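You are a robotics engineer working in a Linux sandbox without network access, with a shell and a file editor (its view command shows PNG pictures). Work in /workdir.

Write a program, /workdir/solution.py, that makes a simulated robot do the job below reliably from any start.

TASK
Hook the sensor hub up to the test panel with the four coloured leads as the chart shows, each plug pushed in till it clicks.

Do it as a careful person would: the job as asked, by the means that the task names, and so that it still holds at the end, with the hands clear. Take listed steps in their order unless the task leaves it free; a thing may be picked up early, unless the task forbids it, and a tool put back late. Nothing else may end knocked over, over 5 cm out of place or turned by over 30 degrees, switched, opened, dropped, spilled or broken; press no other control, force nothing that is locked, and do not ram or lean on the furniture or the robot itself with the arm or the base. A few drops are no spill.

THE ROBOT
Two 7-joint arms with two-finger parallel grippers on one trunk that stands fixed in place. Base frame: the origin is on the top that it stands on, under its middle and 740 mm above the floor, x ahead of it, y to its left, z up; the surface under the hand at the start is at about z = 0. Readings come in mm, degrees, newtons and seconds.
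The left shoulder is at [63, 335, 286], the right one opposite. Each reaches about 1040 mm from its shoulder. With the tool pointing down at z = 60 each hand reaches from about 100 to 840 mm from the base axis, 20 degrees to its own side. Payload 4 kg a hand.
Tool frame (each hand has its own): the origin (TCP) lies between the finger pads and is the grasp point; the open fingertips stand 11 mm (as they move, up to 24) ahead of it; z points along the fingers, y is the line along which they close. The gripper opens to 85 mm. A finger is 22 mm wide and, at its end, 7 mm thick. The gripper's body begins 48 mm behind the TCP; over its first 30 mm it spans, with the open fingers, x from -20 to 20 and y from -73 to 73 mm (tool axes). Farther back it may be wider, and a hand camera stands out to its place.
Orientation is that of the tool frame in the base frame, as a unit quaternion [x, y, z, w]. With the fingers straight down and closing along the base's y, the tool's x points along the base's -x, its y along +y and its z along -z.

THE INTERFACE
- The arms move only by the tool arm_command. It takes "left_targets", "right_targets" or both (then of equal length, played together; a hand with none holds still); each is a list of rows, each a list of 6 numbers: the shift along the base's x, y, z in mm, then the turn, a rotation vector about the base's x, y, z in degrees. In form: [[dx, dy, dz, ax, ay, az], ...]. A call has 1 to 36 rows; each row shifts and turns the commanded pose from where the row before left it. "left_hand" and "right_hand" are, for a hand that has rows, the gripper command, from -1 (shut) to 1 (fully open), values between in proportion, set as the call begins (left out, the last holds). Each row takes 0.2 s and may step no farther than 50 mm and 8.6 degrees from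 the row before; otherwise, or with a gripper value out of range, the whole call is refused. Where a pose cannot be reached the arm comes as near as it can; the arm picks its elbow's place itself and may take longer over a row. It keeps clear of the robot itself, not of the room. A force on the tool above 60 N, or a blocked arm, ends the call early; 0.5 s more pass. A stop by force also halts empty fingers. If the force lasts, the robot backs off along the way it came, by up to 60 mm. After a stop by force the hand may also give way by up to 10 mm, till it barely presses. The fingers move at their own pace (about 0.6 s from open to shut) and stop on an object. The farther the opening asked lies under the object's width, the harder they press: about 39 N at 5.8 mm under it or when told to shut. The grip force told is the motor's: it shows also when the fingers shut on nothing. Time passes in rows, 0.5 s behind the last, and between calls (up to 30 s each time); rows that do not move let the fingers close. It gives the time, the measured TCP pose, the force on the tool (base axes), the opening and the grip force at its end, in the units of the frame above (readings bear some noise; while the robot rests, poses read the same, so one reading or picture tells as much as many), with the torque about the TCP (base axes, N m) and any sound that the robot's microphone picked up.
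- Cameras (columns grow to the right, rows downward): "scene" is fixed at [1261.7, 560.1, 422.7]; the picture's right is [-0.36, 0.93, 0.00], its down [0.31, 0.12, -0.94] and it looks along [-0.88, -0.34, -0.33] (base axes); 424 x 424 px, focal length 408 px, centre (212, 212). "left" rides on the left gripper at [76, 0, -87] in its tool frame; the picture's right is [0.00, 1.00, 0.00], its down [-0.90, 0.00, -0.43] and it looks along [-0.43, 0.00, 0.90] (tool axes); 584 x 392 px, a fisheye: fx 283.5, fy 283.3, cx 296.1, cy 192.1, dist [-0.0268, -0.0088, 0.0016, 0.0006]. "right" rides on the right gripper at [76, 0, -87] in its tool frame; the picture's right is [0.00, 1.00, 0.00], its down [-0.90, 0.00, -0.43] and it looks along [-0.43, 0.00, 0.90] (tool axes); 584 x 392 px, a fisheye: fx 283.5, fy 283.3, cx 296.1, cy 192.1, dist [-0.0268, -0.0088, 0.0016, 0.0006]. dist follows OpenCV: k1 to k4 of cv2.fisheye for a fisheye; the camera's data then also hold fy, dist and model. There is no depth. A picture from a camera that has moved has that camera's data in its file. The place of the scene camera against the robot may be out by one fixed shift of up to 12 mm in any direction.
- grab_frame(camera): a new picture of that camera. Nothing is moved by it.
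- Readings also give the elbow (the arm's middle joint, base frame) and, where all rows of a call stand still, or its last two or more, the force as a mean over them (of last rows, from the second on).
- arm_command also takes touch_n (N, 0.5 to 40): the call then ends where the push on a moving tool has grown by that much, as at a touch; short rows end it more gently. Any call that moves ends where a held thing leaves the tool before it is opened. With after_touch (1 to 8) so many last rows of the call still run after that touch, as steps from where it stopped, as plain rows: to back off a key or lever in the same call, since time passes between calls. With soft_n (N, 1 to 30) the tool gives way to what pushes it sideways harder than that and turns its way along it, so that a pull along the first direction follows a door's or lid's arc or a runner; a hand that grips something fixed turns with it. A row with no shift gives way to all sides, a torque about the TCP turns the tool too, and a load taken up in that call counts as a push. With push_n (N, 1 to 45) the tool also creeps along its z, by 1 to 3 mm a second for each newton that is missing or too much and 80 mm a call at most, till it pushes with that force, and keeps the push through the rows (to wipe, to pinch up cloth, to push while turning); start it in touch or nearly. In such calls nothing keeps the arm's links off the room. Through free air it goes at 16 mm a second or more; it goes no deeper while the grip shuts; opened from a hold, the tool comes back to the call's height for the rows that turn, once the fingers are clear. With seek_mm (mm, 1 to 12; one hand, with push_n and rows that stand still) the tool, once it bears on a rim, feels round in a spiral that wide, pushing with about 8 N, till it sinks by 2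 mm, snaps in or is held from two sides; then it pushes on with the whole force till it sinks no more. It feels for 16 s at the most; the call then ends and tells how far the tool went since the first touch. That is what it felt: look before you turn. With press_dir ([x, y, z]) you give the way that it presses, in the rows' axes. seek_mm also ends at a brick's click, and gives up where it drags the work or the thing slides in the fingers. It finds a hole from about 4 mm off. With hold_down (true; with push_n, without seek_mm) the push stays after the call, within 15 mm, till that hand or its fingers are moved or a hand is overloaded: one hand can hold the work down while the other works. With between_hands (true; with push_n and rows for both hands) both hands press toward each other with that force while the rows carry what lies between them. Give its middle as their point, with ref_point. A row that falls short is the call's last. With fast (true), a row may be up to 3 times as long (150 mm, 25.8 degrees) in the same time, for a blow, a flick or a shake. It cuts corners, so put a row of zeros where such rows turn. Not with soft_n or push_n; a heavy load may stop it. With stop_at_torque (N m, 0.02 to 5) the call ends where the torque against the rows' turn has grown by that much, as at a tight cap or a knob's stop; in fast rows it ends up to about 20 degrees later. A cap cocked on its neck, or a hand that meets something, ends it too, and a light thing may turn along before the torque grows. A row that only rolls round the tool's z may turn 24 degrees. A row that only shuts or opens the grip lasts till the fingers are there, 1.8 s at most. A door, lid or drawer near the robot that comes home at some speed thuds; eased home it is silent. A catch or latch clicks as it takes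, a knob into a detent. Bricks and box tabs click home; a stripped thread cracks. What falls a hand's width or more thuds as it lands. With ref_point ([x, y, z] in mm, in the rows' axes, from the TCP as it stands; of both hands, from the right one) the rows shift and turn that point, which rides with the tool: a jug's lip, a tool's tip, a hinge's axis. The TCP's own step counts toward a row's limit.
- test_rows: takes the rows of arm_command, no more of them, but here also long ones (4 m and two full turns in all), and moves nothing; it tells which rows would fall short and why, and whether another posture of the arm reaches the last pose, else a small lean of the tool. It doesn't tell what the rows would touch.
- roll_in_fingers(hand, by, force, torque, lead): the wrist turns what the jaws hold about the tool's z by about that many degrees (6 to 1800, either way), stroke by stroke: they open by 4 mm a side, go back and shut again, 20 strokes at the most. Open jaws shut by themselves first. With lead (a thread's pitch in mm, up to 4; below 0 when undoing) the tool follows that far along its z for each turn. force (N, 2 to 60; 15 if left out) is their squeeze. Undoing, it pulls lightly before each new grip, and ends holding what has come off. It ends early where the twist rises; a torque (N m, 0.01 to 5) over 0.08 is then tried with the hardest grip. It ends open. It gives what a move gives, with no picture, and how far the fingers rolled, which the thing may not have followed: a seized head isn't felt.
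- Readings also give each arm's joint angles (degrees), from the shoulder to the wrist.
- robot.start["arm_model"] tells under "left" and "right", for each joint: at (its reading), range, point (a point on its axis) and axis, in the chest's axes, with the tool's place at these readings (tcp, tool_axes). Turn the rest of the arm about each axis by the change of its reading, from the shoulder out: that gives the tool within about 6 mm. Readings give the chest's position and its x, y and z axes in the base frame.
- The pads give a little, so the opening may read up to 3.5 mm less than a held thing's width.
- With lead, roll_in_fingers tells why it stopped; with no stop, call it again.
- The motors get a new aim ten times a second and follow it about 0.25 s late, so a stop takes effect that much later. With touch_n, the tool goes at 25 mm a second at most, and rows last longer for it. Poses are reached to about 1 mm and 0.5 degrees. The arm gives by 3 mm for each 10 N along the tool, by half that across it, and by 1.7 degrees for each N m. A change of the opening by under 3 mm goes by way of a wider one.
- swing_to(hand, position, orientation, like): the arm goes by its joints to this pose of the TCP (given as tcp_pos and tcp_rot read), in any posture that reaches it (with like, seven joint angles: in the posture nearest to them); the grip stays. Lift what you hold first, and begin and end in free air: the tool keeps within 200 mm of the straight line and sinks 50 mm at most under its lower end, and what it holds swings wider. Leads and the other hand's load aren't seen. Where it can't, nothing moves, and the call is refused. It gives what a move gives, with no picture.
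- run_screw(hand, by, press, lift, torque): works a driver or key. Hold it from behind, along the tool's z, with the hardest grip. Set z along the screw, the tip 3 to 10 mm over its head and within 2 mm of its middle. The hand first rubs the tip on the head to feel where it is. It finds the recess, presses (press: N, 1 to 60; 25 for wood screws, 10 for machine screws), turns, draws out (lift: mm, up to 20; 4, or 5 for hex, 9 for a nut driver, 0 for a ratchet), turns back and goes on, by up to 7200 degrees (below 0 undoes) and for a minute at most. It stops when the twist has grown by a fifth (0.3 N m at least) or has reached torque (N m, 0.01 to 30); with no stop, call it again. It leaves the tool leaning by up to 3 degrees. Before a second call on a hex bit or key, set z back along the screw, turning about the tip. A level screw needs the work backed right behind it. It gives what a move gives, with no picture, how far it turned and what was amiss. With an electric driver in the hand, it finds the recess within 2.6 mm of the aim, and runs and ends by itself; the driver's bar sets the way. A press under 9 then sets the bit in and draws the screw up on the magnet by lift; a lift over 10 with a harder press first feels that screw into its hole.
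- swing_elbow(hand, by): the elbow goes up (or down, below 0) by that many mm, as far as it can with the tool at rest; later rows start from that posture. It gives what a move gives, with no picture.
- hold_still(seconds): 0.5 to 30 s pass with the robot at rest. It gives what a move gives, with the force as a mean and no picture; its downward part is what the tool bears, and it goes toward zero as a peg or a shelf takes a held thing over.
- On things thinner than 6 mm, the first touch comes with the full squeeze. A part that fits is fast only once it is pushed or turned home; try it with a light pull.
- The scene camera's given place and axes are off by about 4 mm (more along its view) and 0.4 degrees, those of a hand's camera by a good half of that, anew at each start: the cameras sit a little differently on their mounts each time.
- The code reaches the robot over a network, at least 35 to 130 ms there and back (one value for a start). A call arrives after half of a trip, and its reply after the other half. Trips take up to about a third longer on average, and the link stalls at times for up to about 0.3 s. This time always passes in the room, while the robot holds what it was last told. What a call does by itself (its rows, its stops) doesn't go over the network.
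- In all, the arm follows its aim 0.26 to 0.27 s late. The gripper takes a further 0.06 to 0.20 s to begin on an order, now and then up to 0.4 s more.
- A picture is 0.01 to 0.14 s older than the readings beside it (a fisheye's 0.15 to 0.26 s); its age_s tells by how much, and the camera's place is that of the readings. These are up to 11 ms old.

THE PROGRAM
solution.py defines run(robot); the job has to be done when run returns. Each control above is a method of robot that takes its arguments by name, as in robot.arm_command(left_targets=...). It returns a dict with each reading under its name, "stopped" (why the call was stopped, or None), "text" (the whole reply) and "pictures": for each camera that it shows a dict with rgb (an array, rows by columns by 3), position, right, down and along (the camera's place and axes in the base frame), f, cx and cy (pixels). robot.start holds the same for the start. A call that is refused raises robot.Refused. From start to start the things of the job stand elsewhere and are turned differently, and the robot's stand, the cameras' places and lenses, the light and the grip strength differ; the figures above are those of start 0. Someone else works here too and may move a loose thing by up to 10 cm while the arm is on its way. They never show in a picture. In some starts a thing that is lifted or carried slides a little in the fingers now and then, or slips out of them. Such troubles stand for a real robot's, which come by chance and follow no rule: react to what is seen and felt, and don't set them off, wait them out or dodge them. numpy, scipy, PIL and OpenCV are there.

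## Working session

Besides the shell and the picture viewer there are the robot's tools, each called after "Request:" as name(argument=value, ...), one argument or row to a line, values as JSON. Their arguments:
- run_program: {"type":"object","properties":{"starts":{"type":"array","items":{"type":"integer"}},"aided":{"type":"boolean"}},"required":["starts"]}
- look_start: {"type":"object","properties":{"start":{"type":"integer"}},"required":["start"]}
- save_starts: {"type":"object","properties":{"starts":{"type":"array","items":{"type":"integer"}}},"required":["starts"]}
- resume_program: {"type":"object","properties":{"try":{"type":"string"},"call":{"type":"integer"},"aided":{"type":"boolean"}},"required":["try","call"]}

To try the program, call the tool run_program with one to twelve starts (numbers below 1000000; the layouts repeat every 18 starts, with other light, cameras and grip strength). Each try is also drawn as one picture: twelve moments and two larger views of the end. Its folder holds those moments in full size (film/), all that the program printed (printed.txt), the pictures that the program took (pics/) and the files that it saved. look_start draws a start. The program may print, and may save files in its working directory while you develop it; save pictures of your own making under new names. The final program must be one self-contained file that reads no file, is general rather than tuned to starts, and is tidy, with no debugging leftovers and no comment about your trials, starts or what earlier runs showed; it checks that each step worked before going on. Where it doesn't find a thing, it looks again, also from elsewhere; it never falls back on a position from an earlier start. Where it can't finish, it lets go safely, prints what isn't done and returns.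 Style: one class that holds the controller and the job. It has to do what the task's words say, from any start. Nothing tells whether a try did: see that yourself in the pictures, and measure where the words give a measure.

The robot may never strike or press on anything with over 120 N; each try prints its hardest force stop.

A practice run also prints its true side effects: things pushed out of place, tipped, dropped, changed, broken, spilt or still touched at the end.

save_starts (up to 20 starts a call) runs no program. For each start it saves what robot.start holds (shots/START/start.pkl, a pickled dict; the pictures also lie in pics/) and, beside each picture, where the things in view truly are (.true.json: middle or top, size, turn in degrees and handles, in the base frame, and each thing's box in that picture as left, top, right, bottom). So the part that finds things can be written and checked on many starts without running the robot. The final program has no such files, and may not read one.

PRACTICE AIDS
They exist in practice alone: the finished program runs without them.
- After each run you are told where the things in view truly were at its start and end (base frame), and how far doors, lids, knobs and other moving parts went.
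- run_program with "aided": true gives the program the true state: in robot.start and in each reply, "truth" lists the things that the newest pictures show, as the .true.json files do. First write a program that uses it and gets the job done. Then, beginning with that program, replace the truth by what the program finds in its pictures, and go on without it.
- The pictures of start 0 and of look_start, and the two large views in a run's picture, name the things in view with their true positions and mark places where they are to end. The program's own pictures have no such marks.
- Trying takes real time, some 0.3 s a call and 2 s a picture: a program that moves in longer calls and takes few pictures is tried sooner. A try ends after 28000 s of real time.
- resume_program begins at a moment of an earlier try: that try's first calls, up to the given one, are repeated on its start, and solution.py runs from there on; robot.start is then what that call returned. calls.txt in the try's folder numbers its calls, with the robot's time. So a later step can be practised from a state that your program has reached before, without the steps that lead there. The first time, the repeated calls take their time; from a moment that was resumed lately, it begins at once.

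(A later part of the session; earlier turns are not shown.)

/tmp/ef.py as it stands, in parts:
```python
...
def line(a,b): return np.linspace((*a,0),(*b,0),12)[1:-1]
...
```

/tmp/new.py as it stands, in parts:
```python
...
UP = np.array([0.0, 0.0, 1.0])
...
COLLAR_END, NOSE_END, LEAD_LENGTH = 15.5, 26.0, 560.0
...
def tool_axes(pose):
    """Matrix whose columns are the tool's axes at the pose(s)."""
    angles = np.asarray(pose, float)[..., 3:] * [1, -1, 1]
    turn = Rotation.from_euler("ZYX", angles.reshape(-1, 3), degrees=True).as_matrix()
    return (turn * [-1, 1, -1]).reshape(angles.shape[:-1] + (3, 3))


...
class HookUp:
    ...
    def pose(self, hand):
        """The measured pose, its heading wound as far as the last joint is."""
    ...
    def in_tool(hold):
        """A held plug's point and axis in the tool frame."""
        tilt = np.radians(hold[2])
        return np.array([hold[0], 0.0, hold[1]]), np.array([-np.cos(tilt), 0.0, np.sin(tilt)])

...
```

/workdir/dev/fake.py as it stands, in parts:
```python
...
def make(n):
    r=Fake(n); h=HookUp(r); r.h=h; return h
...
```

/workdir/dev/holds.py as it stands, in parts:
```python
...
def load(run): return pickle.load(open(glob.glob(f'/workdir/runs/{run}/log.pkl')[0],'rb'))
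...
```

```bash
cd /workdir; grep -h "from the left" runs/0*/printed.txt | sort | uniq -c; cat src/40_chart.py; cd dev; python3 dg.py 023_start90016,023_start90015,023_start90034,023_start90033,023_start90004,023_start90009,023_start90027
```

```text
     90 from the left, the hub takes yellow orange green purple and the panel orange purple yellow green
    # ---------------------------------------------------------------- the chart

    def read_chart(self, picture, labels):
        """Per socket, the colour of the chart's line that ends at the sign on its label; None if unsure."""
        bench, step = self.bench(), 0.7
        rising = np.sin(np.radians(CHART_LEAN)) * unit(bench["heading"]) + np.cos(np.radians(CHART_LEAN)) * UP
        centre = self.lattice(bench, (0,), (-CHART_MIDDLE,), (120,))[0]
        points = sheet(centre, unit(bench["heading"] - 90), -rising, 900, 440, step)
        grey = sample(picture, picture["grey"], points)
        signs = [(label, scale) for label in labels for scale in np.geomspace(1.6, 3.4, 12)]
        signs = [cv2.resize(label, None, fx=0.25 * scale / step, fy=0.25 * scale / step) for label, scale in signs]
        colours, fits = [], []
        for colour in HUES:
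            painted = sample(picture, self.lead_pixels(picture, colour).astype(np.float32), points) > 0.5
            patches, count = ndimage.label(painted)
            lines = []
            for patch in range(1, count + 1):
                pixels = np.argwhere(patches == patch)[:, ::-1]
                if len(pixels) * step ** 2 > 600:
                    middle = pixels.mean(0)
                    _, spread, (along, _) = np.linalg.svd(pixels - middle, full_matrices=False)
                    extent, width = spread * np.sqrt(12 / len(pixels))
                    if extent > 12 * width and len(pixels) > 0.8 * extent * width:
                        lines.append((len(pixels), middle, along * extent))
            if not lines:
                return None
            _, middle, span = max(lines, key=lambda line: line[0])
            for end in (middle - 0.615 * span, middle + 0.615 * span):
                window = cv2.getRectSubPix(grey, (int(68 / step),) * 2, tuple(end))
                fit = [cv2.matchTemplate(window, sign, cv2.TM_CCOEFF_NORMED).max() for sign in signs]
                fits.append(np.reshape(fit, (len(labels), -1)).max(1))
                colours.append(colour)
        fits = np.array(fits)
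        sockets, ends = optimize.linear_sum_assignment(-fits.T)
        chart = [colours[end] for end in ends]
        sure = (fits[ends, sockets] > np.maximum(0.65, fits[ends].max(1) - 0.02)).all()
        return chart if sure and len(set(chart[:4])) == len(set(chart[4:])) == 4 else None

    def learn_job(self):
        """Measure the sockets and read off which lead goes into each."""
        self.locate_boxes()
        for attempt in range(2):
            labels = [label for index in range(2) for label in self.survey_box(index, attempt)]
            bench = self.bench()
            corners = np.r_[self.lattice(bench, (-280, 0, 280), (45 - CHART_MIDDLE,), (45,)),
                            self.lattice(bench, (-280, 0, 280), (-50 - CHART_MIDDLE,), (210,))]
            places = self.lattice(bench, range(-160, 161, 40), (20, 70, 120, 170), (290, 340, 390))
            for picture in self.views(corners, 0.5 * UP - 0.87 * unit(bench["heading"]), places, 3, attempt):
                chart = self.read_chart(picture, labels)
                if chart:
                    self.sockets = [{"box": k // 4, "place": k % 4, "colour": colour, "filled": False, "tries": 0}
                                    for k, colour in enumerate(chart)]
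                    print("from the left, the hub takes", *chart[:4], "and the panel", *chart[4:])
                    return
        raise RuntimeError("the chart can't be read")

== 023_start90016 14
0 68#34 p5 oc0(-15,36) >(90,142) r7.3 h6 c0.9 d0 d2 pulled
2 207#95 p12 gc0(-58,231) >(0,93) r5.3/32/0 h13 h14 h15 h16 NOHOVER
3 254#125 p18 gc0(99,248) >(205,142) r5.8 h19 c0.2 d0 d14 pulled
4 307#148 p21 pc1(-11,146) >(-11,296) r5.2/32/0 h22 NOHOVER
6 434#199 p28 pc1(-139,128) >(-239,128) l7.2 h29 NOHOVER
7 484#217 p31 pc1(-20,148) >(-20,298) r5.2/32/0 h32 h33 h34 h35 NOHOVER
== 023_start90015 15
1 139#70 p9 gc0(100,214) >(-47,65) r7.1/15/0 h10 NOHOVER
2 167#85 p12 gc0(-54,232) >(-54,82) r5.9/32/0 h13 h14 h15 h16 NOHOVER
6 500#228 p30 gc0(121,218) >(-72,137) r5.5/32/0 h31 h32 h33 h34 NOHOVER
7 544#258 p36 gc0(100,213) >(192,174) r6.2 h37 c2.5 d0 d1 pulled
9 682#316 p43 gP0(-72,222) >(-178,116) r7.3/32/0 h44 h45 h46 h47 NOHOVER
11 828#386 p53 gP0(-72,222) >(-266,142) l3.8/0/12 h54 NOHOVER
12 873#405 p56 gP0(-71,222) >(-265,142) l7.7/-15/-12 h57 c6.3 d-0 d-0 pulled
== 023_start90034 19
0 70#34 p5 oc0(195,95) >(276,289) r7.1 h6 c0.2 d0 d1 pulled
2 213#96 p12 gc0(-37,229) >(20,90) r5.2/32/0 h13 h14 h15 h16 NOHOVER
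4 328#159 p22 gc0(-67,229) >(-67,79) r6.0/32/0 h23 h24 h25 h26 NOHOVER
6 459#225 p32 gc0(107,248) >(-40,100) r6.2/15/0 h33 c1.0 d0 d-1 pulled
11 873#400 p51 gP0(-247,261) >(-247,161) l4.1/32/0 h52 NOHOVER
12 921#419 p54 gc0(-62,192) >(130,112) r7.0/32/0 h55 h56 h57 h58 NOHOVER
13 966#444 p60 gP0(-248,260) >(-248,160) l8.9/32/0 h61 NOHOVER
14 1016#462 p63 gP0(-249,260) >(-249,160) l9.7/-32/0 h64 h65 NOHOVER
15 1075#485 p67 gc0(-126,204) >(11,147) r8.1/32/0 h68 h69 h70 h71 NOHOVER
16 1128#515 p73 gc0(-56,191) >(137,111) r12.4/-32/0 h74 h75 h76 h77 NOHOVER
17 1176#540 p79 gc0(-142,208) >(-142,108) l14.2/15/0 h80 c4.8 d0 d4 pulled
== 023_start90033 14
3 322#146 p17 gc0(-52,232) >(4,93) r7.0/32/0 h18 h19 h20 h21 NOHOVER
4 379#179 p23 gc0(-14,227) >(77,189) r7.4/32/0 h24 h25 h26 h27 NOHOVER
6 508#237 p33 gc0(13,220) >(84,150) r6.5/15/0 h34 c1.0 d0 d2 pulled
7 569#265 p36 gP0(-85,220) >(-123,128) l2.7/0/12 h37 c2.2 d-0 d0 pulled
9 701#321 p43 gP0(-128,126) l0.1 h44 c0.1 d0 s45:.57[-10,16,2] MISS s46:.58[-10,16,2] MISS s47:.59[-9,15,2] MISS d-0
11 938#441 p53 gP0(-130,130) l0.6 h54 c0.1 d0 s55:.55[-11,16,8] MISS s56:.56[-10,16,8] MISS s57:.56[-10,15,8] MISS d-0
== 023_start90004 12
0 68#35 p5 pP1(172,47) >(279,153) r4.7/0/-12 h6 NOHOVER
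1 127#53 p8 oP0(-243,22) >(-243,122) l4.2/-15/-12 h9 c2.9 d-0 d-0 pulled
2 200#78 p11 pc1(-15,81) >(65,275) r4.5/15/0 h12 c1.0 d0 d-1 pulled
3 265#100 p14 pP0(-233,136) >(-133,136) l1.6 h15 c0.7 d0 d0 pulled
== 023_start90009 11
0 70#35 p5 pc0(249,65) >(397,214) r8.3 h6 c0.3 d0 d2 pulled
2 237#101 p12 yc0(20,211) >(78,73) r6.7/15/0 h13 c1.1 d0 d2 pulled
3 298#127 p15 gc1(45,170) >(45,270) r4.5/15/0 h16 c1.0 d0 d0 pulled
5 444#187 p22 yP0(-93,213) l4.6/15/0 h23 c4.6 d-1 s24:.62[-8,25,24] MISS s25:.60[-8,25,25] MISS s26:.61[-7,25,25] IN
== 023_start90027 10
0 70#35 p5 pc0(245,63) >(393,211) r8.2 h6 c0.3 d0 d-2 pulled
2 219#97 p12 yc0(18,211) >(124,105) r6.1/15/0 h13 c1.0 d0 d13 pulled
4 374#160 p19 yP0(-72,185) l3.5 h20 c3.5 d-1 s21:.58[-12,20,-6] MISS s22:.57[-6,21,3] IN
```

View /workdir/runs/023_start90034/film.png

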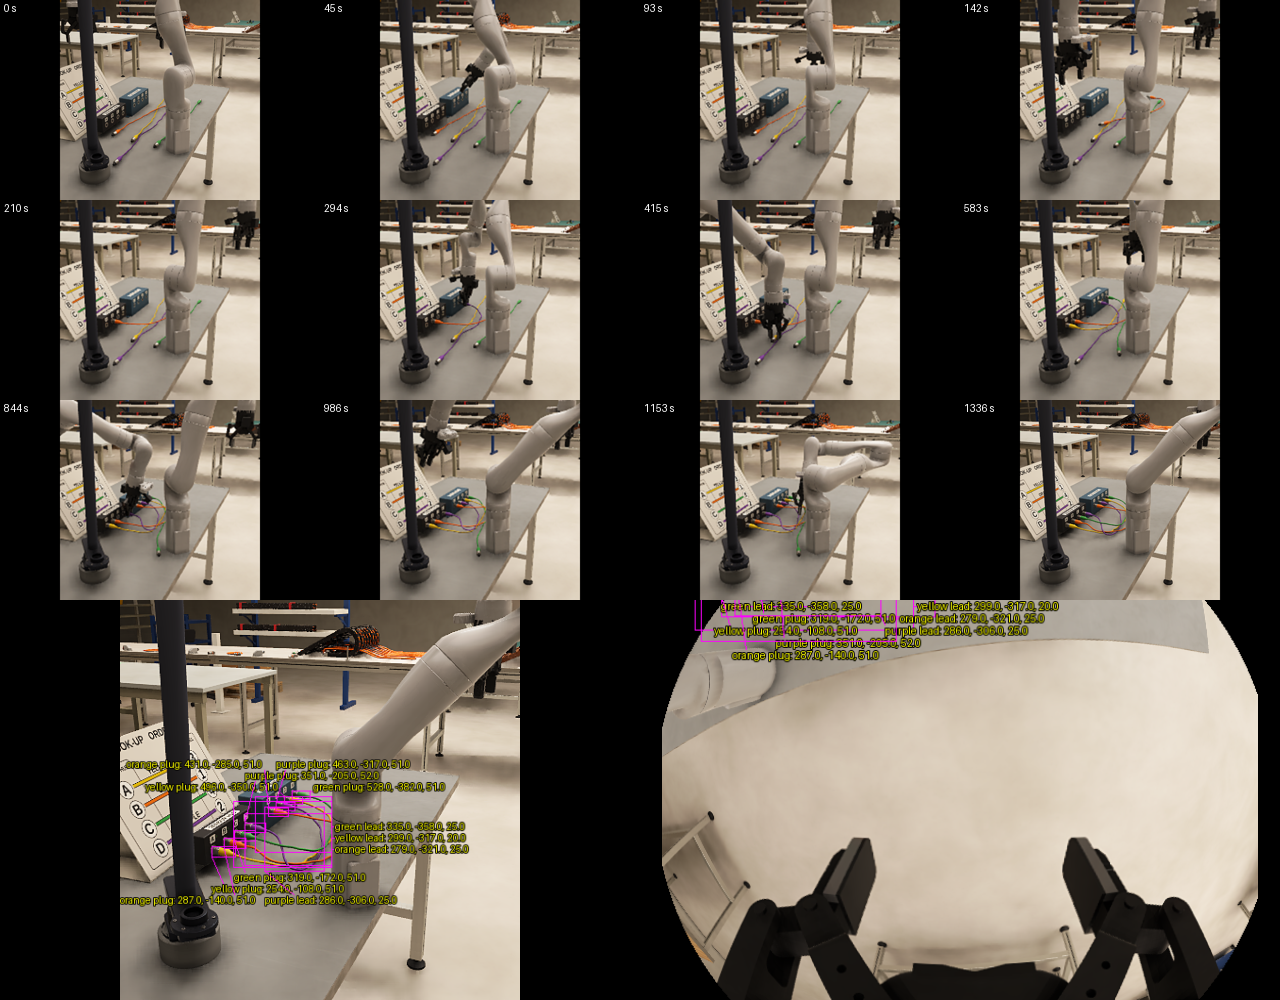

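```bash
cd /workdir; python3 dev/dg.py 023_start90033 7 13 2>/dev/null || (cd dev; python3 dg.py 023_start90033 7 13); awk '$1>700 && $1<800' runs/023_start90033/log.txt | cut -c1-260; echo ...; awk '$1>1040' runs/023_start90033/log.txt | grep -v PIC | cut -c1-220 | head -40
```

```text
== 023_start90033 14
7 569#265 p36 gP0(-85,220) >(-123,128) l2.7/0/12 h37 c2.2 d-0 d0 pulled
8 625#290 p39 oP1(332,36) r0.5 h40 c0.4 d-0 s41:.73[10,16,-181] IN
9 701#321 p43 gP0(-128,126) l0.1 h44 c0.1 d0 s45:.57[-10,16,2] MISS s46:.58[-10,16,2] MISS s47:.59[-9,15,2] MISS d-0
10 851#401 p49 yP0(-320,197) l1.9/0/12 h50 c1.5 d-0 s51:.67[-10,20,-2] IN
11 938#441 p53 gP0(-130,130) l0.6 h54 c0.1 d0 s55:.55[-11,16,8] MISS s56:.56[-10,16,8] MISS s57:.56[-10,15,8] MISS d-0
12 1100#525 p59 gP1(291,216) r0.5 h60 c0.4 d0 s61:.75[10,17,179] IN
13 1176#559 p63 gP0(-235,135) l0.1 h64 c0.1 d0 s65:.63[-10,16,0] IN
 700.8 #321 PIC 43 look_at_leads left [203.3, -168.9, 273.4, 75.2, -0.3, 0.2]
 700.8 #321 look_at_leads 0 -> None y522 [-320.0, 197.0]/89/0.93 | o390  | g574 [-127.0, 127.0]/96/0.90 [388.0, 231.0]/-88/0.90 | p322  
 700.8 #321 next_step -> {cost:0.15 thing:{colour:green point:[222.9, -234.5, 8.0] heading:141.44 match:0.90 covered:False} hand:left pose:[230.7, -240.8, 24.5, 141.4, 0.0, 0.0] blocked:False socket:{box:0 place:2 colour:green}}  
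 707.6 #325 PIC 44 hover left [230.8, -240.6, 79.7, 141.2, 0.1, 0.0]
 707.6 #326 hover -> {cost:0.15 thing:{colour:green point:[220.6, -232.0, 8.0] heading:139.17 match:0.92 covered:False} hand:left pose:[228.2, -238.6, 24.5, 139.2, 0.0, 0.0] blocked:False socket:{box:0 place:2 colour:green}}  
 715.2 #329 come_down -> 0.40  
 716.6 #330 pinch -> True 15.70 
 724.1 #334 PIC 45 see_hold left [283.0, -209.7, 91.7, 45.3, 4.9, -0.1]
 724.1 #334 see_hold left green -> 0.57 [-10.0, 15.9, 1.9] 
 735.3 #338   CMD left [311.4, -181.1, 68.0, 45.1, 6.9, 0.4] stopped in row 3 (left hand): it sank and bears again, or is held from two sides; the comm {the left tool went since the first touch:(2.90,1.00,2.60)} (-0.60,-0.40,-1.00) 15.70
 750.7 #348 push_in -> False [-10.6, -10.4, -0.6, 0.1, -0.2, 0.0] 
 754.1 #352 PIC 46 see_hold left [282.6, -210.1, 92.1, 45.3, 5.3, -0.1]
 754.1 #352 see_hold left green -> 0.58 [-9.9, 15.7, 2.3] 
 767.9 #356   CMD left [311.5, -181.3, 65.5, 45.5, 11.0, 0.4] stopped in row 3 (left hand): it sank and bears again, or is held from two sides; the comm {the left tool went since the first touch:(3.10,2.10,3.50)} (-1.40,0.30,0.60) 15.70
 783.5 #366 push_in -> False [-11.0, -10.9, -0.8, -0.1, -0.2, 0.1] 
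 786.9 #370 PIC 47 see_hold left [281.4, -209.7, 92.3, 45.5, 5.3, -0.2]
 786.9 #370 see_hold left green -> 0.59 [-9.4, 15.3, 1.6] 
...
1049.2 #498   CMD left [311.5, -180.9, 67.2, 45.0, 9.0, 0.2] stopped in row 3 (left hand): it sank and bears again, or is held from two sides; the comm {the left tool went since the first touch:(1.30,1.00,0.00)} (-1.60,-
1065.5 #509 push_in -> False [-12.2, -11.6, -0.9, -0.2, -0.1, -0.0] 
1078.4 #512 come_down -> -0.30  
1081.4 #514 lay_down left [154.2, -167.5, 24.5, 146.9, 0.0, 0.0] [224.9, -238.2, 24.5, 146.9, 0.0, 0.0] -> None  
1081.4 #514 plug_in -> False  
1100.3 #525 look_at_leads 1 -> None y448  | o367  | g565 [292.0, 219.0]/-103/0.91 [-227.0, 129.0]/101/0.88 | p287  
1100.3 #525 next_step -> {cost:0.45 thing:{colour:green point:[456.7, -595.0, 8.0] heading:302.13 match:0.91 covered:False} hand:right pose:[451.4, -586.5, 24.5, 122.1, 0.0, 0.0] blocked:False socket:{box:1 place:3 colou
1106.0 #530 hover -> {cost:0.45 thing:{colour:green point:[457.4, -594.8, 8.0] heading:301.94 match:0.92 covered:False} hand:right pose:[452.1, -586.4, 24.5, 121.9, 0.0, 0.0] blocked:False socket:{box:1 place:3 colour:gr
1113.4 #533 come_down -> 0.10  
1114.8 #534 pinch -> True 16.30 
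1126.1 #538 see_hold right green -> 0.75 [9.9, 16.6, 179.3] 
1148.2 #542   CMD right [518.6, -391.8, 64.9, 224.8, -4.5, 0.9] None {the right tool went since the first touch:(2.50,2.60,-0.70)} (-5.90,-2.30,-0.90) 16.30
1154.0 #546   CMD right [521.2, -389.2, 65.4, 224.7, -4.2, 1.0] stopped in row 9 (right hand): the force on the tool changed by as much as was asked; the  {heard:snap} (0.20,-0.10,-0.50) 16.30
1154.0 #546 push_in -> True [9.5, 8.1, 0.1, -0.5, 1.5, 1.0] 
1157.0 #548 plug_in -> True  
1176.1 #559 look_at_leads 0 -> None y456  | o400  | g459 [-234.0, 134.0]/69/0.93 | p317  
1176.1 #559 next_step -> {cost:0.15 thing:{colour:green point:[141.4, -164.6, 8.0] heading:114.50 match:0.93 covered:False} hand:left pose:[145.6, -173.7, 24.5, 114.5, 0.0, 0.0] blocked:False socket:{box:0 place:2 colour
1181.2 #564 hover -> {cost:0.15 thing:{colour:green point:[141.9, -164.5, 8.0] heading:114.35 match:0.94 covered:False} hand:left pose:[146.0, -173.6, 24.5, 114.4, 0.0, 0.0] blocked:False socket:{box:0 place:2 colour:gre
1189.1 #567 come_down -> 0.10  
1190.5 #568 pinch -> True 16.50 
1200.6 #572 see_hold left green -> 0.63 [-9.7, 16.2, -0.3] 
1211.4 #576   CMD left [308.9, -183.5, 66.0, 45.4, 3.7, -0.3] stopped in row 3 (left hand): it sank and bears again, or is held from two sides; the comm {the left tool went since the first touch:(1.80,1.30,0.40)} (-0.40,
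1213.4 #577   CMD left [312.1, -179.9, 66.6, 44.9, 2.8, -0.5] None {heard:snap} (-7.10,-9.40,-0.90) 16.70
1215.8 #580 push_in -> True [8.5, 7.9, 1.3, -0.0, -1.3, -0.3] 
1219.4 #582 plug_in -> True  
1221.8 #586   fit yellow [0.0, 0.0] ([-0.8, -1.4],0.94)
1221.8 #586   fit orange [0.0, 0.0] ([-0.9, -0.6],0.94)
1221.8 #586   fit green [0.0, 0.0] ([0.1, 0.1],0.93)
1221.8 #586   fit purple [0.0, 0.0] ([0.4, 0.1],0.90)
1226.0 #590   fit orange [0.0, 0.0] ([-1.7, -1.9],0.93)
1226.0 #590   fit purple [0.0, 0.0] ([-1.4, -0.8],0.91)
1226.0 #590   fit yellow [0.0, 0.0] ([0.2, -1.4],0.89)
1226.0 #590   fit green [0.0, 0.0] ([0.7, -1.3],0.88)
1237.8 #593 END
```

```bash
cd /workdir/dev; cat pk.py; python3 pk.py 023_start90033 44,45,46,55
```

```text
# pk.py run tag|indices [crop] : montage of logged pictures
import sys,pickle,glob,cv2,numpy as np
L=pickle.load(open(glob.glob(f'/workdir/runs/{sys.argv[1]}/log.pkl')[0],'rb'))
idx=[int(x) for x in sys.argv[2].split(',')] if sys.argv[2][0].isdigit() else [k for k,l in enumerate(L) if l['tag']==sys.argv[2]]
mode=sys.argv[3] if len(sys.argv)>3 else ''
ims=[]
for k in idx:
    im=L[k]['picture']['rgb'][...,::-1]
    if mode=='hand': im=cv2.resize(im[130:370,241:351],None,fx=1.6,fy=1.6,interpolation=cv2.INTER_CUBIC)
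    if mode=='hover': im=cv2.resize(im[60:290,196:396],None,fx=1.5,fy=1.5,interpolation=cv2.INTER_CUBIC)
    im=np.ascontiguousarray(im); cv2.putText(im,str(k),(3,18),0,0.6,(0,0,255),2); ims.append(im)
c=min({'hand':9,'hover':5}.get(mode,3),len(ims))
while len(ims)%c: ims.append(ims[0]*0)
cv2.imwrite('/workdir/v/z.png',np.vstack([np.hstack(ims[i:i+c]) for i in range(0,len(ims),c)]))
```

View /workdir/v/z.png

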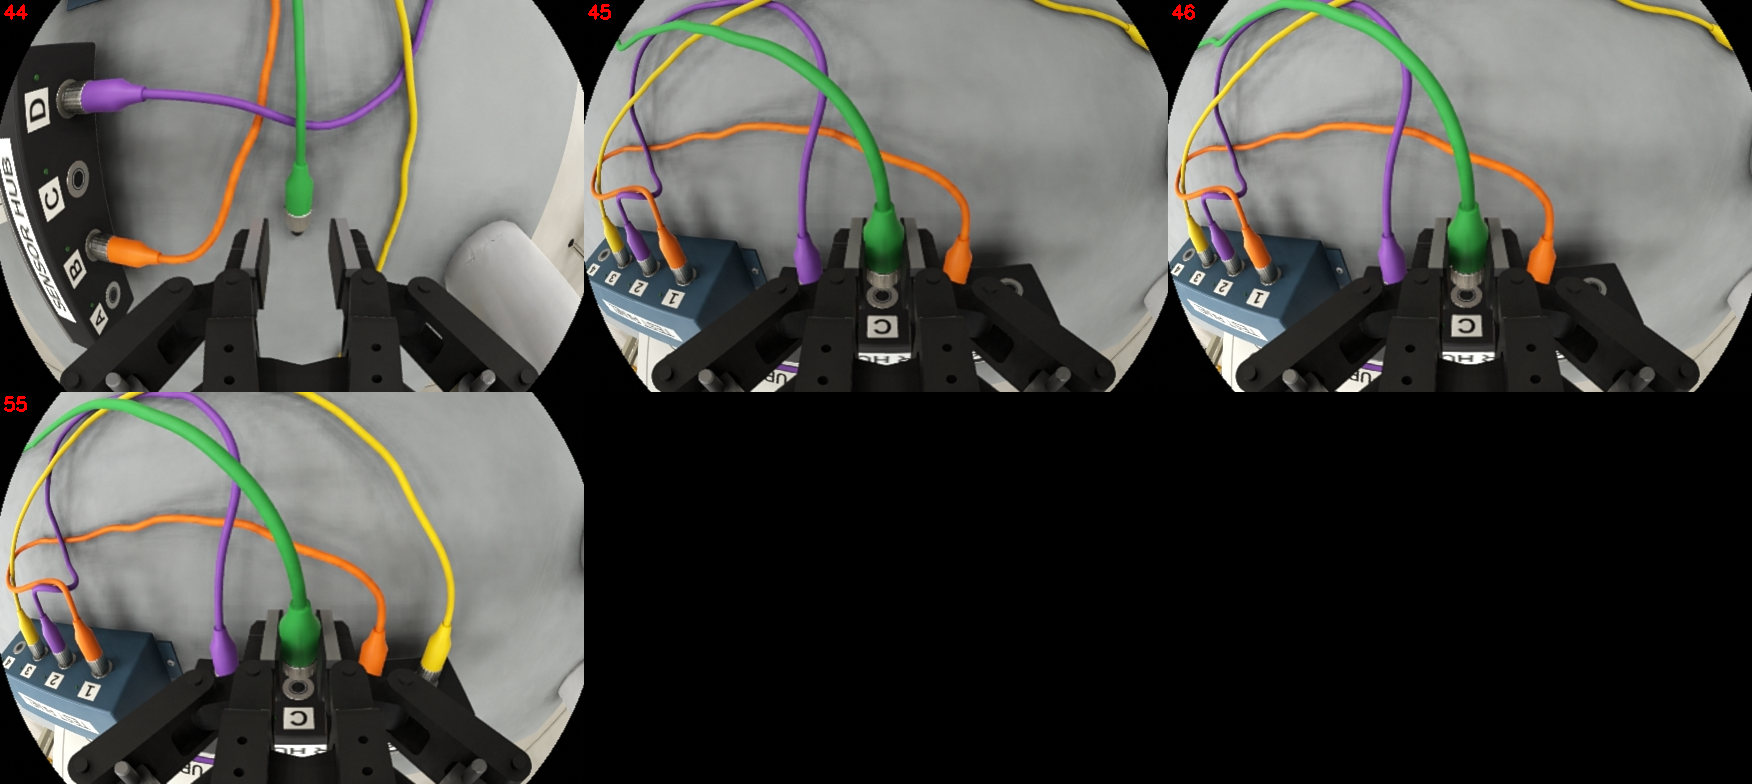

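```bash
cd /workdir; awk '$1>786 && $1<1066' runs/023_start90033/log.txt | grep -E "CMD|push_in|pinch|see_hold l" | cut -c1-50,130-260; ls runs/023_start90033; sed -n 330,352p runs/023_start90033/calls.txt | cut -c1-250
```

```text
 786.9 #370 PIC 47 see_hold left [281.4, -209.7, 9
 786.9 #370 see_hold left green -> 0.59 [-9.4, 15.
 801.6 #374   CMD left [311.7, -180.1, 68.9, 45.3,rom two sides; the comm {the left tool went since the first touch:(1.50,1.80,2.00)} (-1.00,0.50,-0.10) 15.70
 818.0 #385 push_in -> False [-11.4, -12.5, -0.6, 
 877.8 #413 pinch -> True 16.40 
 888.8 #417 PIC 51 see_hold left [217.7, -146.0, 9
 888.8 #417 see_hold left yellow -> 0.67 [-10.1, 2
 910.9 #421   CMD left [245.0, -116.1, 70.2, 44.8,7.70,-1.10,3.70) 16.40
 914.6 #424   CMD left [247.5, -113.2, 71.0, 44.3,
 917.8 #428 push_in -> True [8.0, 11.5, 1.2, -0.5,
 964.5 #453 pinch -> True 16.00 
 972.2 #457 PIC 55 see_hold left [282.8, -210.6, 9
 972.2 #457 see_hold left green -> 0.55 [-10.6, 16
 983.9 #461   CMD left [311.4, -181.2, 65.7, 45.3,rom two sides; the comm {the left tool went since the first touch:(2.00,1.70,1.70)} (-1.50,-0.10,-0.30) 16.00
1000.3 #472 push_in -> False [-11.0, -11.5, 0.1, 0
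1004.1 #476 PIC 56 see_hold left [282.2, -210.4, 9
1004.1 #476 see_hold left green -> 0.56 [-10.1, 15
1018.1 #480   CMD left [311.2, -181.2, 63.9, 45.4,rom two sides; the comm {the left tool went since the first touch:(3.70,1.70,3.20)} (0.20,-0.70,-0.10) 16.00
1033.7 #490 push_in -> False [-11.7, -10.9, 0.1, -
1037.8 #494 PIC 57 see_hold left [282.8, -210.0, 9
1037.8 #494 see_hold left green -> 0.56 [-10.0, 15
1049.2 #498   CMD left [311.5, -180.9, 67.2, 45.0,om two sides; the comm {the left tool went since the first touch:(1.30,1.00,0.00)} (-1.60,-1.40,0.60) 16.00
1065.5 #509 push_in -> False [-12.2, -11.6, -0.9, 
calls.txt
film
film.png
log.pkl
log.txt
pics
printed.txt
solution.py
330 716.6 s arm_command
331 716.7 s test_rows
332 723.0 s arm_command
333 724.1 s hold_still
334 724.2 s grab_frame
335 724.9 s test_rows
336 726.7 s arm_command
337 728.5 s arm_command
338 735.3 s arm_command
339 737.4 s arm_command
340 739.9 s arm_command
341 742.7 s arm_command
342 745.7 s arm_command
343 746.5 s arm_command
344 747.3 s arm_command
345 748.1 s arm_command
346 749.0 s arm_command
347 749.8 s arm_command
348 750.7 s arm_command
349 750.8 s test_rows
350 753.0 s arm_command
351 754.1 s hold_still
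352 754.2 s grab_frame
```

```bash
cd /workdir; cat > dev/ins.py <<'E'
# statistics on insertions: opening, hold, seek result, outcome
import glob,re,sys,numpy as np
rows=[]
for f in sorted(glob.glob('/workdir/runs/0*/log.txt')):
    if int(f.split('/')[-2][:3])<int(sys.argv[1]): continue
    L=open(f).read().split('\n'); cur=None
    for l in L:
        w=l.split()
        if len(w)<3: continue
        if w[2]=='pinch': k=0
        if w[2]=='see_hold':
            cur=dict(run=f.split('/')[-2],t=w[0],hand=w[3],col=w[4],clear=float(w[6]),hold=eval(re.search(r'(\[.*?\])',l)[1]),k=k,call=int(w[1][1:])); k+=1
        if w[2]=='CMD' and cur and 'first touch' in l:
            cur['seek']=eval(re.search(r'touch:(\(.*?\))',l)[1]); cur['open']=float(w[-1]); cur['pose']=eval(re.search(r'(\[.*?\])',l)[1]); cur['snap0']='snap' in l
        if w[2]=='push_in' and cur:
            cur['ok']=w[4]=='True'; cur['n']=int(w[1][1:])-cur['call']; rows.append(cur); cur=None
print(len(rows),'attempts',sum(r['ok'] for r in rows),'ok')
for r in rows:
    if not r['ok'] or r['k']: print(r['run'],r['t'],r['hand'][0],r['col'][0],r['k'],r['clear'],r['hold'],r.get('seek'),r.get('open'),r.get('pose',[0]*6)[2:5:2],r['n'],'IN' if r['ok'] else 'MISS')
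o=np.array([(r.get('open',np.nan),r['ok'],r['n']) for r in rows])
for lo in np.arange(14.6,17.2,0.2):
    m=(o[:,0]>=lo-1e-6)&(o[:,0]<lo+0.2-1e-6); 
    if m.any(): print(round(lo,1),m.sum(),o[m,1].mean().round(2),o[m,2].mean().round(1))
E
python3 dev/ins.py 17
```

```text
462 attempts 432 ok
017_start22 657.0 r p 0 0.64 [14.1, 14.4, -161.6] (4.5, 6.3, 2.2) 16.1 [69.8, 16.2] 6 MISS
017_start22 684.3 r p 1 0.65 [13.0, 13.1, -156.6] (3.6, 3.9, 5.0) 16.2 [69.0, 16.0] 6 MISS
017_start22 712.4 r p 2 0.61 [13.0, 12.1, -153.1] (2.4, 4.4, 9.8) 16.5 [77.0, 25.3] 6 MISS
017_start26 129.3 l o 0 0.52 [-11.6, 21.3, -20.8] (-2.0, 2.6, -0.2) 16.8 [72.8, -17.3] 6 MISS
017_start26 149.2 l o 1 0.65 [-9.8, 20.0, -20.4] (-4.2, 2.9, 0.6) 16.4 [70.4, -14.0] 6 MISS
017_start26 177.4 l o 2 0.66 [-8.0, 19.8, -21.0] (-2.1, 1.7, 4.1) 16.4 [76.6, -20.0] 6 MISS
018_start900008 308.2 l o 0 0.71 [-15.0, 17.3, -27.1] None None [0, 0] 0 MISS
018_start900008 310.7 l o 1 0.72 [-14.8, 17.2, -28.6] None None [0, 0] 0 MISS
018_start900008 313.0 l o 2 0.72 [-14.5, 17.1, -28.7] None None [0, 0] 0 MISS
019_start41007 578.7 r p 0 0.75 [16.7, 15.8, -175.4] (3.5, 3.6, -3.4) 16.3 [62.6, 1.3] 12 MISS
019_start41007 617.5 r p 1 0.73 [14.1, 14.0, -170.4] (5.6, 1.5, 2.6) 16.0 [63.3, 2.1] 10 MISS
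019_start41007 650.0 r p 2 0.73 [12.5, 13.1, -167.9] (2.0, 2.4, 0.0) 15.9 [66.9, 11.4] 6 IN
019_start41019 2071.8 l g 0 0.54 [-3.4, 16.6, 10.4] (2.6, 1.6, 2.8) 15.8 [69.0, 14.8] 14 MISS
019_start41019 2100.4 l g 1 0.54 [-3.1, 16.6, 11.9] (3.6, 2.8, 3.5) 15.8 [66.3, 20.1] 7 IN
020_start0 587.0 l g 0 0.67 [-9.4, 16.4, -1.1] (-1.2, 1.9, 0.1) 15.9 [66.1, 3.2] 8 MISS
020_start15 665.8 l y 0 0.63 [-10.3, 19.5, -1.0] (2.4, 6.7, -0.3) 16.3 [69.7, 1.6] 8 MISS
020_start15 1814.7 l g 0 0.63 [-10.9, 21.2, -0.9] (3.3, 3.1, 1.9) 16.4 [72.5, 2.1] 15 MISS
020_start15 1849.0 l g 1 0.64 [-7.4, 19.3, -7.2] (3.7, 2.4, 5.1) 16.4 [71.8, 1.1] 12 IN
020_start33 725.6 r g 0 0.71 [10.3, 16.6, 179.4] (2.2, 4.2, 3.5) 15.8 [68.3, -3.0] 12 MISS
020_start4 984.0 l y 0 0.61 [-9.9, 16.4, -1.1] (1.5, 6.1, 2.6) 16.1 [66.9, 1.8] 8 MISS
020_start5 660.0 l p 0 0.61 [9.6, 15.9, 174.1] (2.1, -6.1, -3.0) 16.5 [61.6, -9.3] 12 MISS
020_start5 697.5 l p 1 0.7 [8.3, 15.5, 178.5] (1.9, -3.2, 2.3) 15.9 [63.4, -8.9] 10 IN
020_start5 786.8 l o 0 0.71 [11.9, 16.7, -181.9] (5.1, -5.3, 1.2) 16.2 [67.8, -4.8] 10 MISS
020_start8 177.3 l o 0 0.66 [-6.0, 17.3, -16.2] None None [0, 0] 0 MISS
020_start8 180.3 l o 1 0.66 [-7.0, 18.2, -16.6] (-4.8, 3.5, 3.1) 16.8 [70.9, -8.3] 7 IN
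020_start8 535.3 l g 0 0.61 [-9.7, 16.7, -2.0] (-4.2, 1.9, 1.8) 16.5 [68.6, 0.7] 11 MISS
023_start90009 474.7 l y 0 0.62 [-8.1, 25.4, 23.5] None None [0, 0] 0 MISS
023_start90009 477.6 l y 1 0.6 [-7.7, 25.3, 24.6] None None [0, 0] 0 MISS
023_start90009 480.4 l y 2 0.61 [-7.1, 24.7, 25.0] (2.4, 6.0, 0.5) 16.4 [70.5, 24.1] 6 IN
023_start90027 402.2 l y 0 0.58 [-12.3, 20.1, -5.8] (1.6, 4.7, 1.3) 16.8 [73.3, -1.9] 14 MISS
023_start90027 436.7 l y 1 0.57 [-6.4, 21.0, 2.7] (2.6, 4.8, -0.9) 16.8 [67.5, 10.2] 8 IN
023_start90033 724.1 l g 0 0.57 [-10.0, 15.9, 1.9] (2.9, 1.0, 2.6) 15.7 [68.0, 6.9] 14 MISS
023_start90033 754.1 l g 1 0.58 [-9.9, 15.7, 2.3] (3.1, 2.1, 3.5) 15.7 [65.5, 11.0] 14 MISS
023_start90033 786.9 l g 2 0.59 [-9.4, 15.3, 1.6] (1.5, 1.8, 2.0) 15.7 [68.9, 3.3] 15 MISS
023_start90033 972.2 l g 0 0.55 [-10.6, 16.1, 7.6] (2.0, 1.7, 1.7) 16.0 [65.7, 12.7] 15 MISS
023_start90033 1004.1 l g 1 0.56 [-10.1, 15.5, 7.5] (3.7, 1.7, 3.2) 16.0 [63.9, 15.7] 14 MISS
023_start90033 1037.8 l g 2 0.56 [-10.0, 15.3, 7.5] (1.3, 1.0, 0.0) 16.0 [67.2, 9.0] 15 MISS
15.6 13 0.77 8.9
15.8 59 0.95 7.6
16.0 82 0.93 7.9
16.2 95 0.96 7.4
16.4 109 0.94 7.7
16.6 52 1.0 7.6
16.8 37 0.95 7.8
17.0 8 1.0 6.5
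```

```bash
cd /workdir/dev; cat fake.py | head -40; cat > ins2.py <<'E'
# where the nose was at the first touch and at the end of the seek, in the socket's frame
from fake import *
import glob,re,pickle
rows=[]
for f in sorted(glob.glob('/workdir/runs/0*/log.txt')):
    run=f.split('/')[-2]
    if int(run[:3]) not in [int(a) for a in sys.argv[1].split(',')]: continue
    n=int(run.split('start')[1]); h=make(n%18); P=pickle.load(open(f[:-3]+'pkl','rb')); h.boxes=P[-1]['boxes']; cur=None
    for l in open(f):
        w=l.split()
        if len(w)<3: continue
        if w[2]=='next_step' and 'socket:' in l: m=re.search(r'socket:{box:(\d) place:(\d)',l); sock=dict(box=int(m[1]),place=int(m[2]))
        if w[2]=='see_hold': cur=dict(run=run,t=w[0],hold=np.array(eval(re.search(r'(\[.*?\])',l)[1])),call=int(w[1][1:]))
        if w[2]=='CMD' and cur and 'first touch' in l:
            went=np.array(eval(re.search(r'touch:(\(.*?\))',l)[1])); pose=np.array(eval(re.search(r'(\[.*?\])',l)[1]))
            mouth,way=h.mouth(sock); F=np.array([way,np.cross(way,UP),UP]); p,a=h.in_tool(cur['hold'])
            nose=pose[:3]+tool_axes(pose)@(p+NOSE_END*a)
            cur['end']=F@(nose-mouth); cur['first']=F@(nose-went-mouth); cur['why']='sank' if 'it sank' in l else ('snap' if 'snap' in l else l.split(']')[1][:60].strip()[-30:])
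        if w[2]=='push_in' and cur:
            cur['ok']=w[4]=='True'; cur['n']=int(w[1][1:])-cur['call']
            if 'end' in cur: rows.append(cur)
            cur=None
import matplotlib; matplotlib.use('Agg'); import matplotlib.pyplot as plt
fig,ax=plt.subplots(2,3,figsize=(15,9))
for r in rows:
    c='g.' if r['ok'] and r['why']=='sank' else 'b.' if r['ok'] else 'rx'
    for i,k in enumerate(('first','end')):
        ax[i,0].plot(r[k][1],r[k][2],c); ax[i,1].plot(r[k][0],r[k][2],c); ax[i,2].plot(r[k][0],r[k][1],c)
for i,k in enumerate(('first','end')):
    for j,t in enumerate(('right / up','depth / up','depth / right')): ax[i,j].set_title(k+': '+t); ax[i,j].grid()
plt.tight_layout(); plt.savefig('/workdir/v/z.png',dpi=80)
import collections; print(collections.Counter((r['why'][-12:],r['ok']) for r in rows).most_common(8))
E
python3 ins2.py 18,19,23
```

```text
import sys; sys.path.insert(0,'/workdir')
from solution import *
import geo, copy
class Fake:
    class Refused(Exception): pass
    def __init__(s,n):
        s.start=geo.ld(n); s.now={k:copy.deepcopy(v) for k,v in s.start.items() if k!='pictures'}; s.h=None
    def arm_command(s,**k):
        for hand in HANDS:
            rows=k.get(hand+'_targets')
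            if not rows: continue
            assert len(rows)<=36
            for r in rows:
                assert length(np.array(r[:3]))<=50 and length(np.array(r[3:]))<=8.6,r
                s.h.now=s.now; p0=s.h.pose(hand)
                s.now[hand+'_tcp_pos']=list(np.add(s.now[hand+'_tcp_pos'],r[:3]))
                s.now[hand+'_tcp_rot']=list((Rotation.from_rotvec(r[3:],degrees=True)*Rotation.from_quat(s.now[hand+'_tcp_rot'])).as_quat())
                p=s.h.pose(hand); w=s.h.wrist(hand,p)
                s.now[hand+'_joint angles'][6]=(p[3]-heading_of(w)-180)*s.h.wrist_sense[hand]
                s.now[hand+'_elbow']=list(s.h.shoulder[hand]+w*0.5+[0,0,250])
                s.now['time']+=0.2
        s.now['time']+=0.5; return s.now
    def test_rows(s,**k): return {}
    def hold_still(s,seconds): s.now['time']+=1; return s.now
BOX={'A':[((216.4,245.6),135),((391,421.5),135)],'A2':[((287,175),135),((463,351),135)],'B':[((315.6,-147.7),45),((492,-324),45)],'C':[((490.7,323.9),-45),((313,146),-45)]}
def kind(n): return {0:'A',6:'A',1:'A2',8:'A2',10:'A2',17:'A2',5:'C',13:'C'}.get(n%18,'B')
def boxes(n): return [{'middle':np.array([*m,52.]),'heading':float(h)} for m,h in BOX[kind(n)]]
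def make(n):
    r=Fake(n); h=HookUp(r); r.h=h; return h
if __name__=='__main__':
  import time
  for n in (0,1,2,5,12,29):
    h=make(n); t=time.time(); h.photograph=lambda hand:print('  ',hand,h.pose(hand).round(),round(h.now['time']),end='')
    g=boxes(n)[1]; print(n)
    list(h.views(h.lattice(g, range(-330, 331, 110), (3,), (65,)), -unit(g['heading']),h.lattice(g, range(-240, 241, 60), (220, 270, 320), (410,)),1))
    h.boxes=boxes(n)
    for box in h.boxes: list(h.views(h.lattice(box, (-85, 0, 85), (3,), (40, 88)), -unit(box["heading"]), h.lattice(box, range(-100, 101, 25), (130, 155, 180), (150, 180, 210)),1))
    b=h.bench(); pts=np.r_[h.lattice(b,(-280,0,280),(-135,),(45,)),h.lattice(b,(-280,0,280),(-230,),(210,))]
    list(h.views(pts,-unit(b['heading'])*0.87+0.5*UP,h.lattice(b,range(-160,161,40),(20,70,120,170),(290,340,390)),1))
    print(' cpu',round(time.time()-t))Traceback (most recent call last):
  File "/workdir/dev/ins2.py", line 8, in <module>
    n=int(run.split('start')[1]); h=make(n%18); P=pickle.load(open(f[:-3]+'pkl','rb')); h.boxes=P[-1]['boxes']; cur=None
                                                              ~~~~^^^^^^^^^^^^^^^^^^^
FileNotFoundError: [Errno 2] No such file or directory: '/workdir/runs/018_start500026/log.pkl'
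```

```bash
cd /workdir/dev; ls ../runs/01[789]*/log.pkl | wc -l; python3 ins2.py 19,23
```

```text
32Traceback (most recent call last):
  File "/workdir/dev/ins2.py", line 23, in <module>
    import matplotlib; matplotlib.use('Agg'); import matplotlib.pyplot as plt
    ^^^^^^^^^^^^^^^^^
ModuleNotFoundError: No module named 'matplotlib'
```

View /workdir/v/z.png

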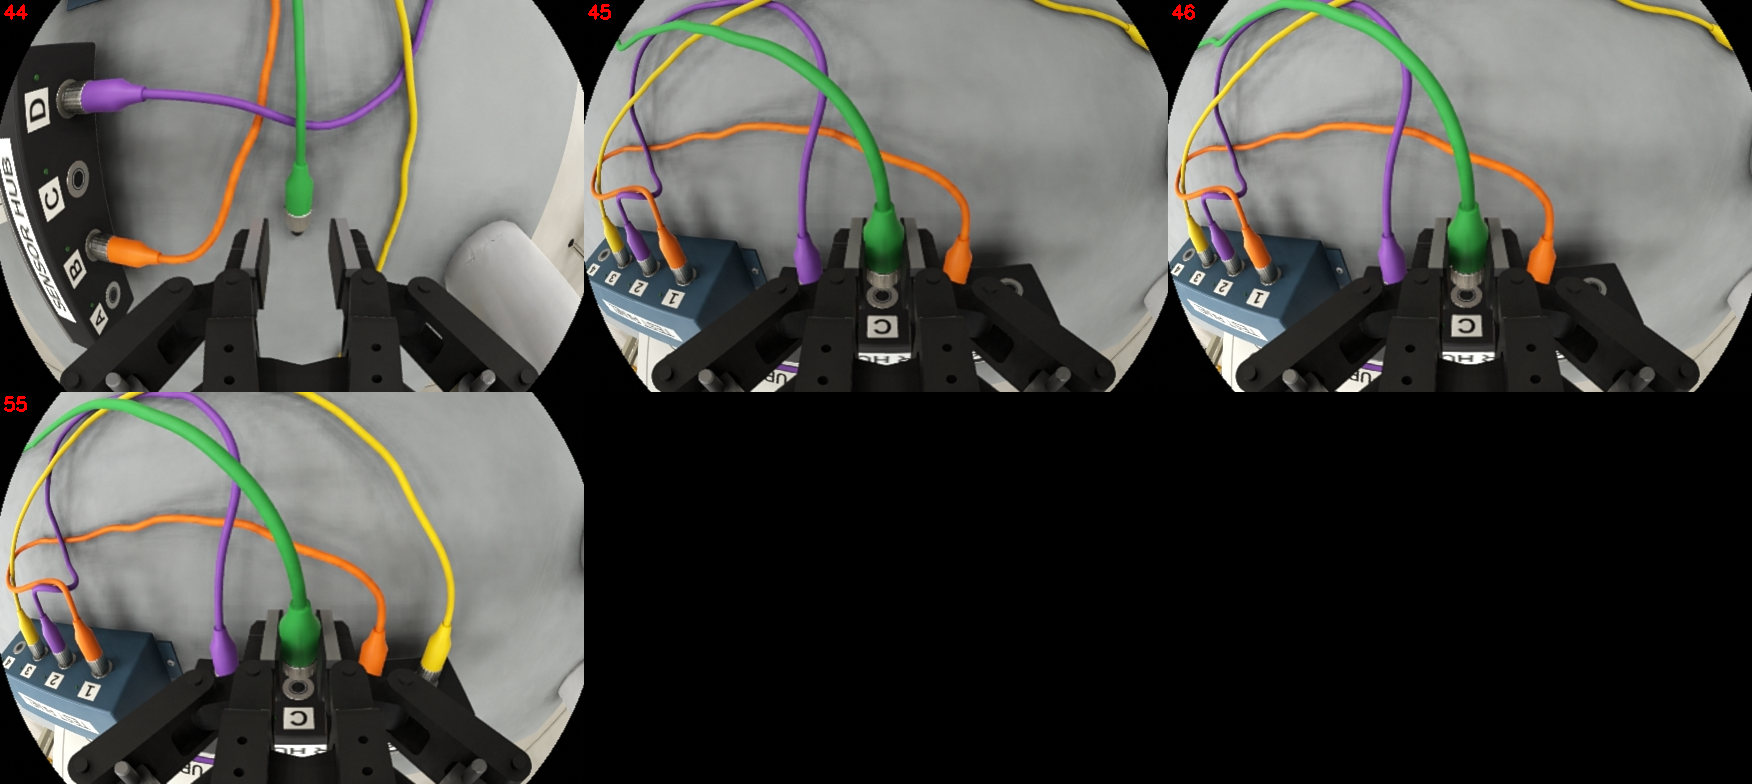

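```bash
cd /workdir/dev; python3 - <<'E'
s=open('ins2.py').read()
i=s.index('import matplotlib'); j=s.index('import collections')
s=s[:i]+'''ims=[]
for k in ('first','end'):
    row=[]
    for a,b,t in ((1,2,'right/up'),(0,2,'depth/up')):
        im=np.full((300,480,3),255,np.uint8); ox=240 if a==1 else 90
        for g in range(-20,21,2):
            cv2.line(im,(ox+g*22,0),(ox+g*22,300),(120 if g==0 else 225,)*3); cv2.line(im,(0,150+g*22),(480,150+g*22),(120 if g==0 else 225,)*3)
        for r in sorted(rows,key=lambda r:-r['ok']):
            c=(0,160,0) if r['ok'] and r['why']=='sank' else (255,0,0) if r['ok'] else (0,0,255)
            cv2.circle(im,(int(ox+22*r[k][a]),int(150-22*r[k][b])),2 if r['ok'] else 4,c,-1)
        cv2.putText(im,k+' '+t+' (2mm grid)',(3,14),0,0.5,(0,0,0)); row.append(im)
    ims.append(np.hstack(row))
cv2.imwrite('/workdir/v/z.png',np.vstack(ims))
'''+s[j:]
s=s.replace("continue\n    n=","continue\n    if not os.path.exists(f[:-3]+'pkl'): continue\n    n=").replace("import glob,","import os,glob,")
open('ins2.py','w').write(s)
E
python3 ins2.py 18,19,23
```

```text
[(('sank', True), 147), (('sank', False), 9), (('(-4.00,3.60,', True), 2), ((':(3.40,3.00,', True), 2), (('(-3.40,1.80,', True), 1), (('(-2.90,3.80,', True), 1), ((':(3.40,-3.20', True), 1), (('(3.10,-2.30,', True), 1)]
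```

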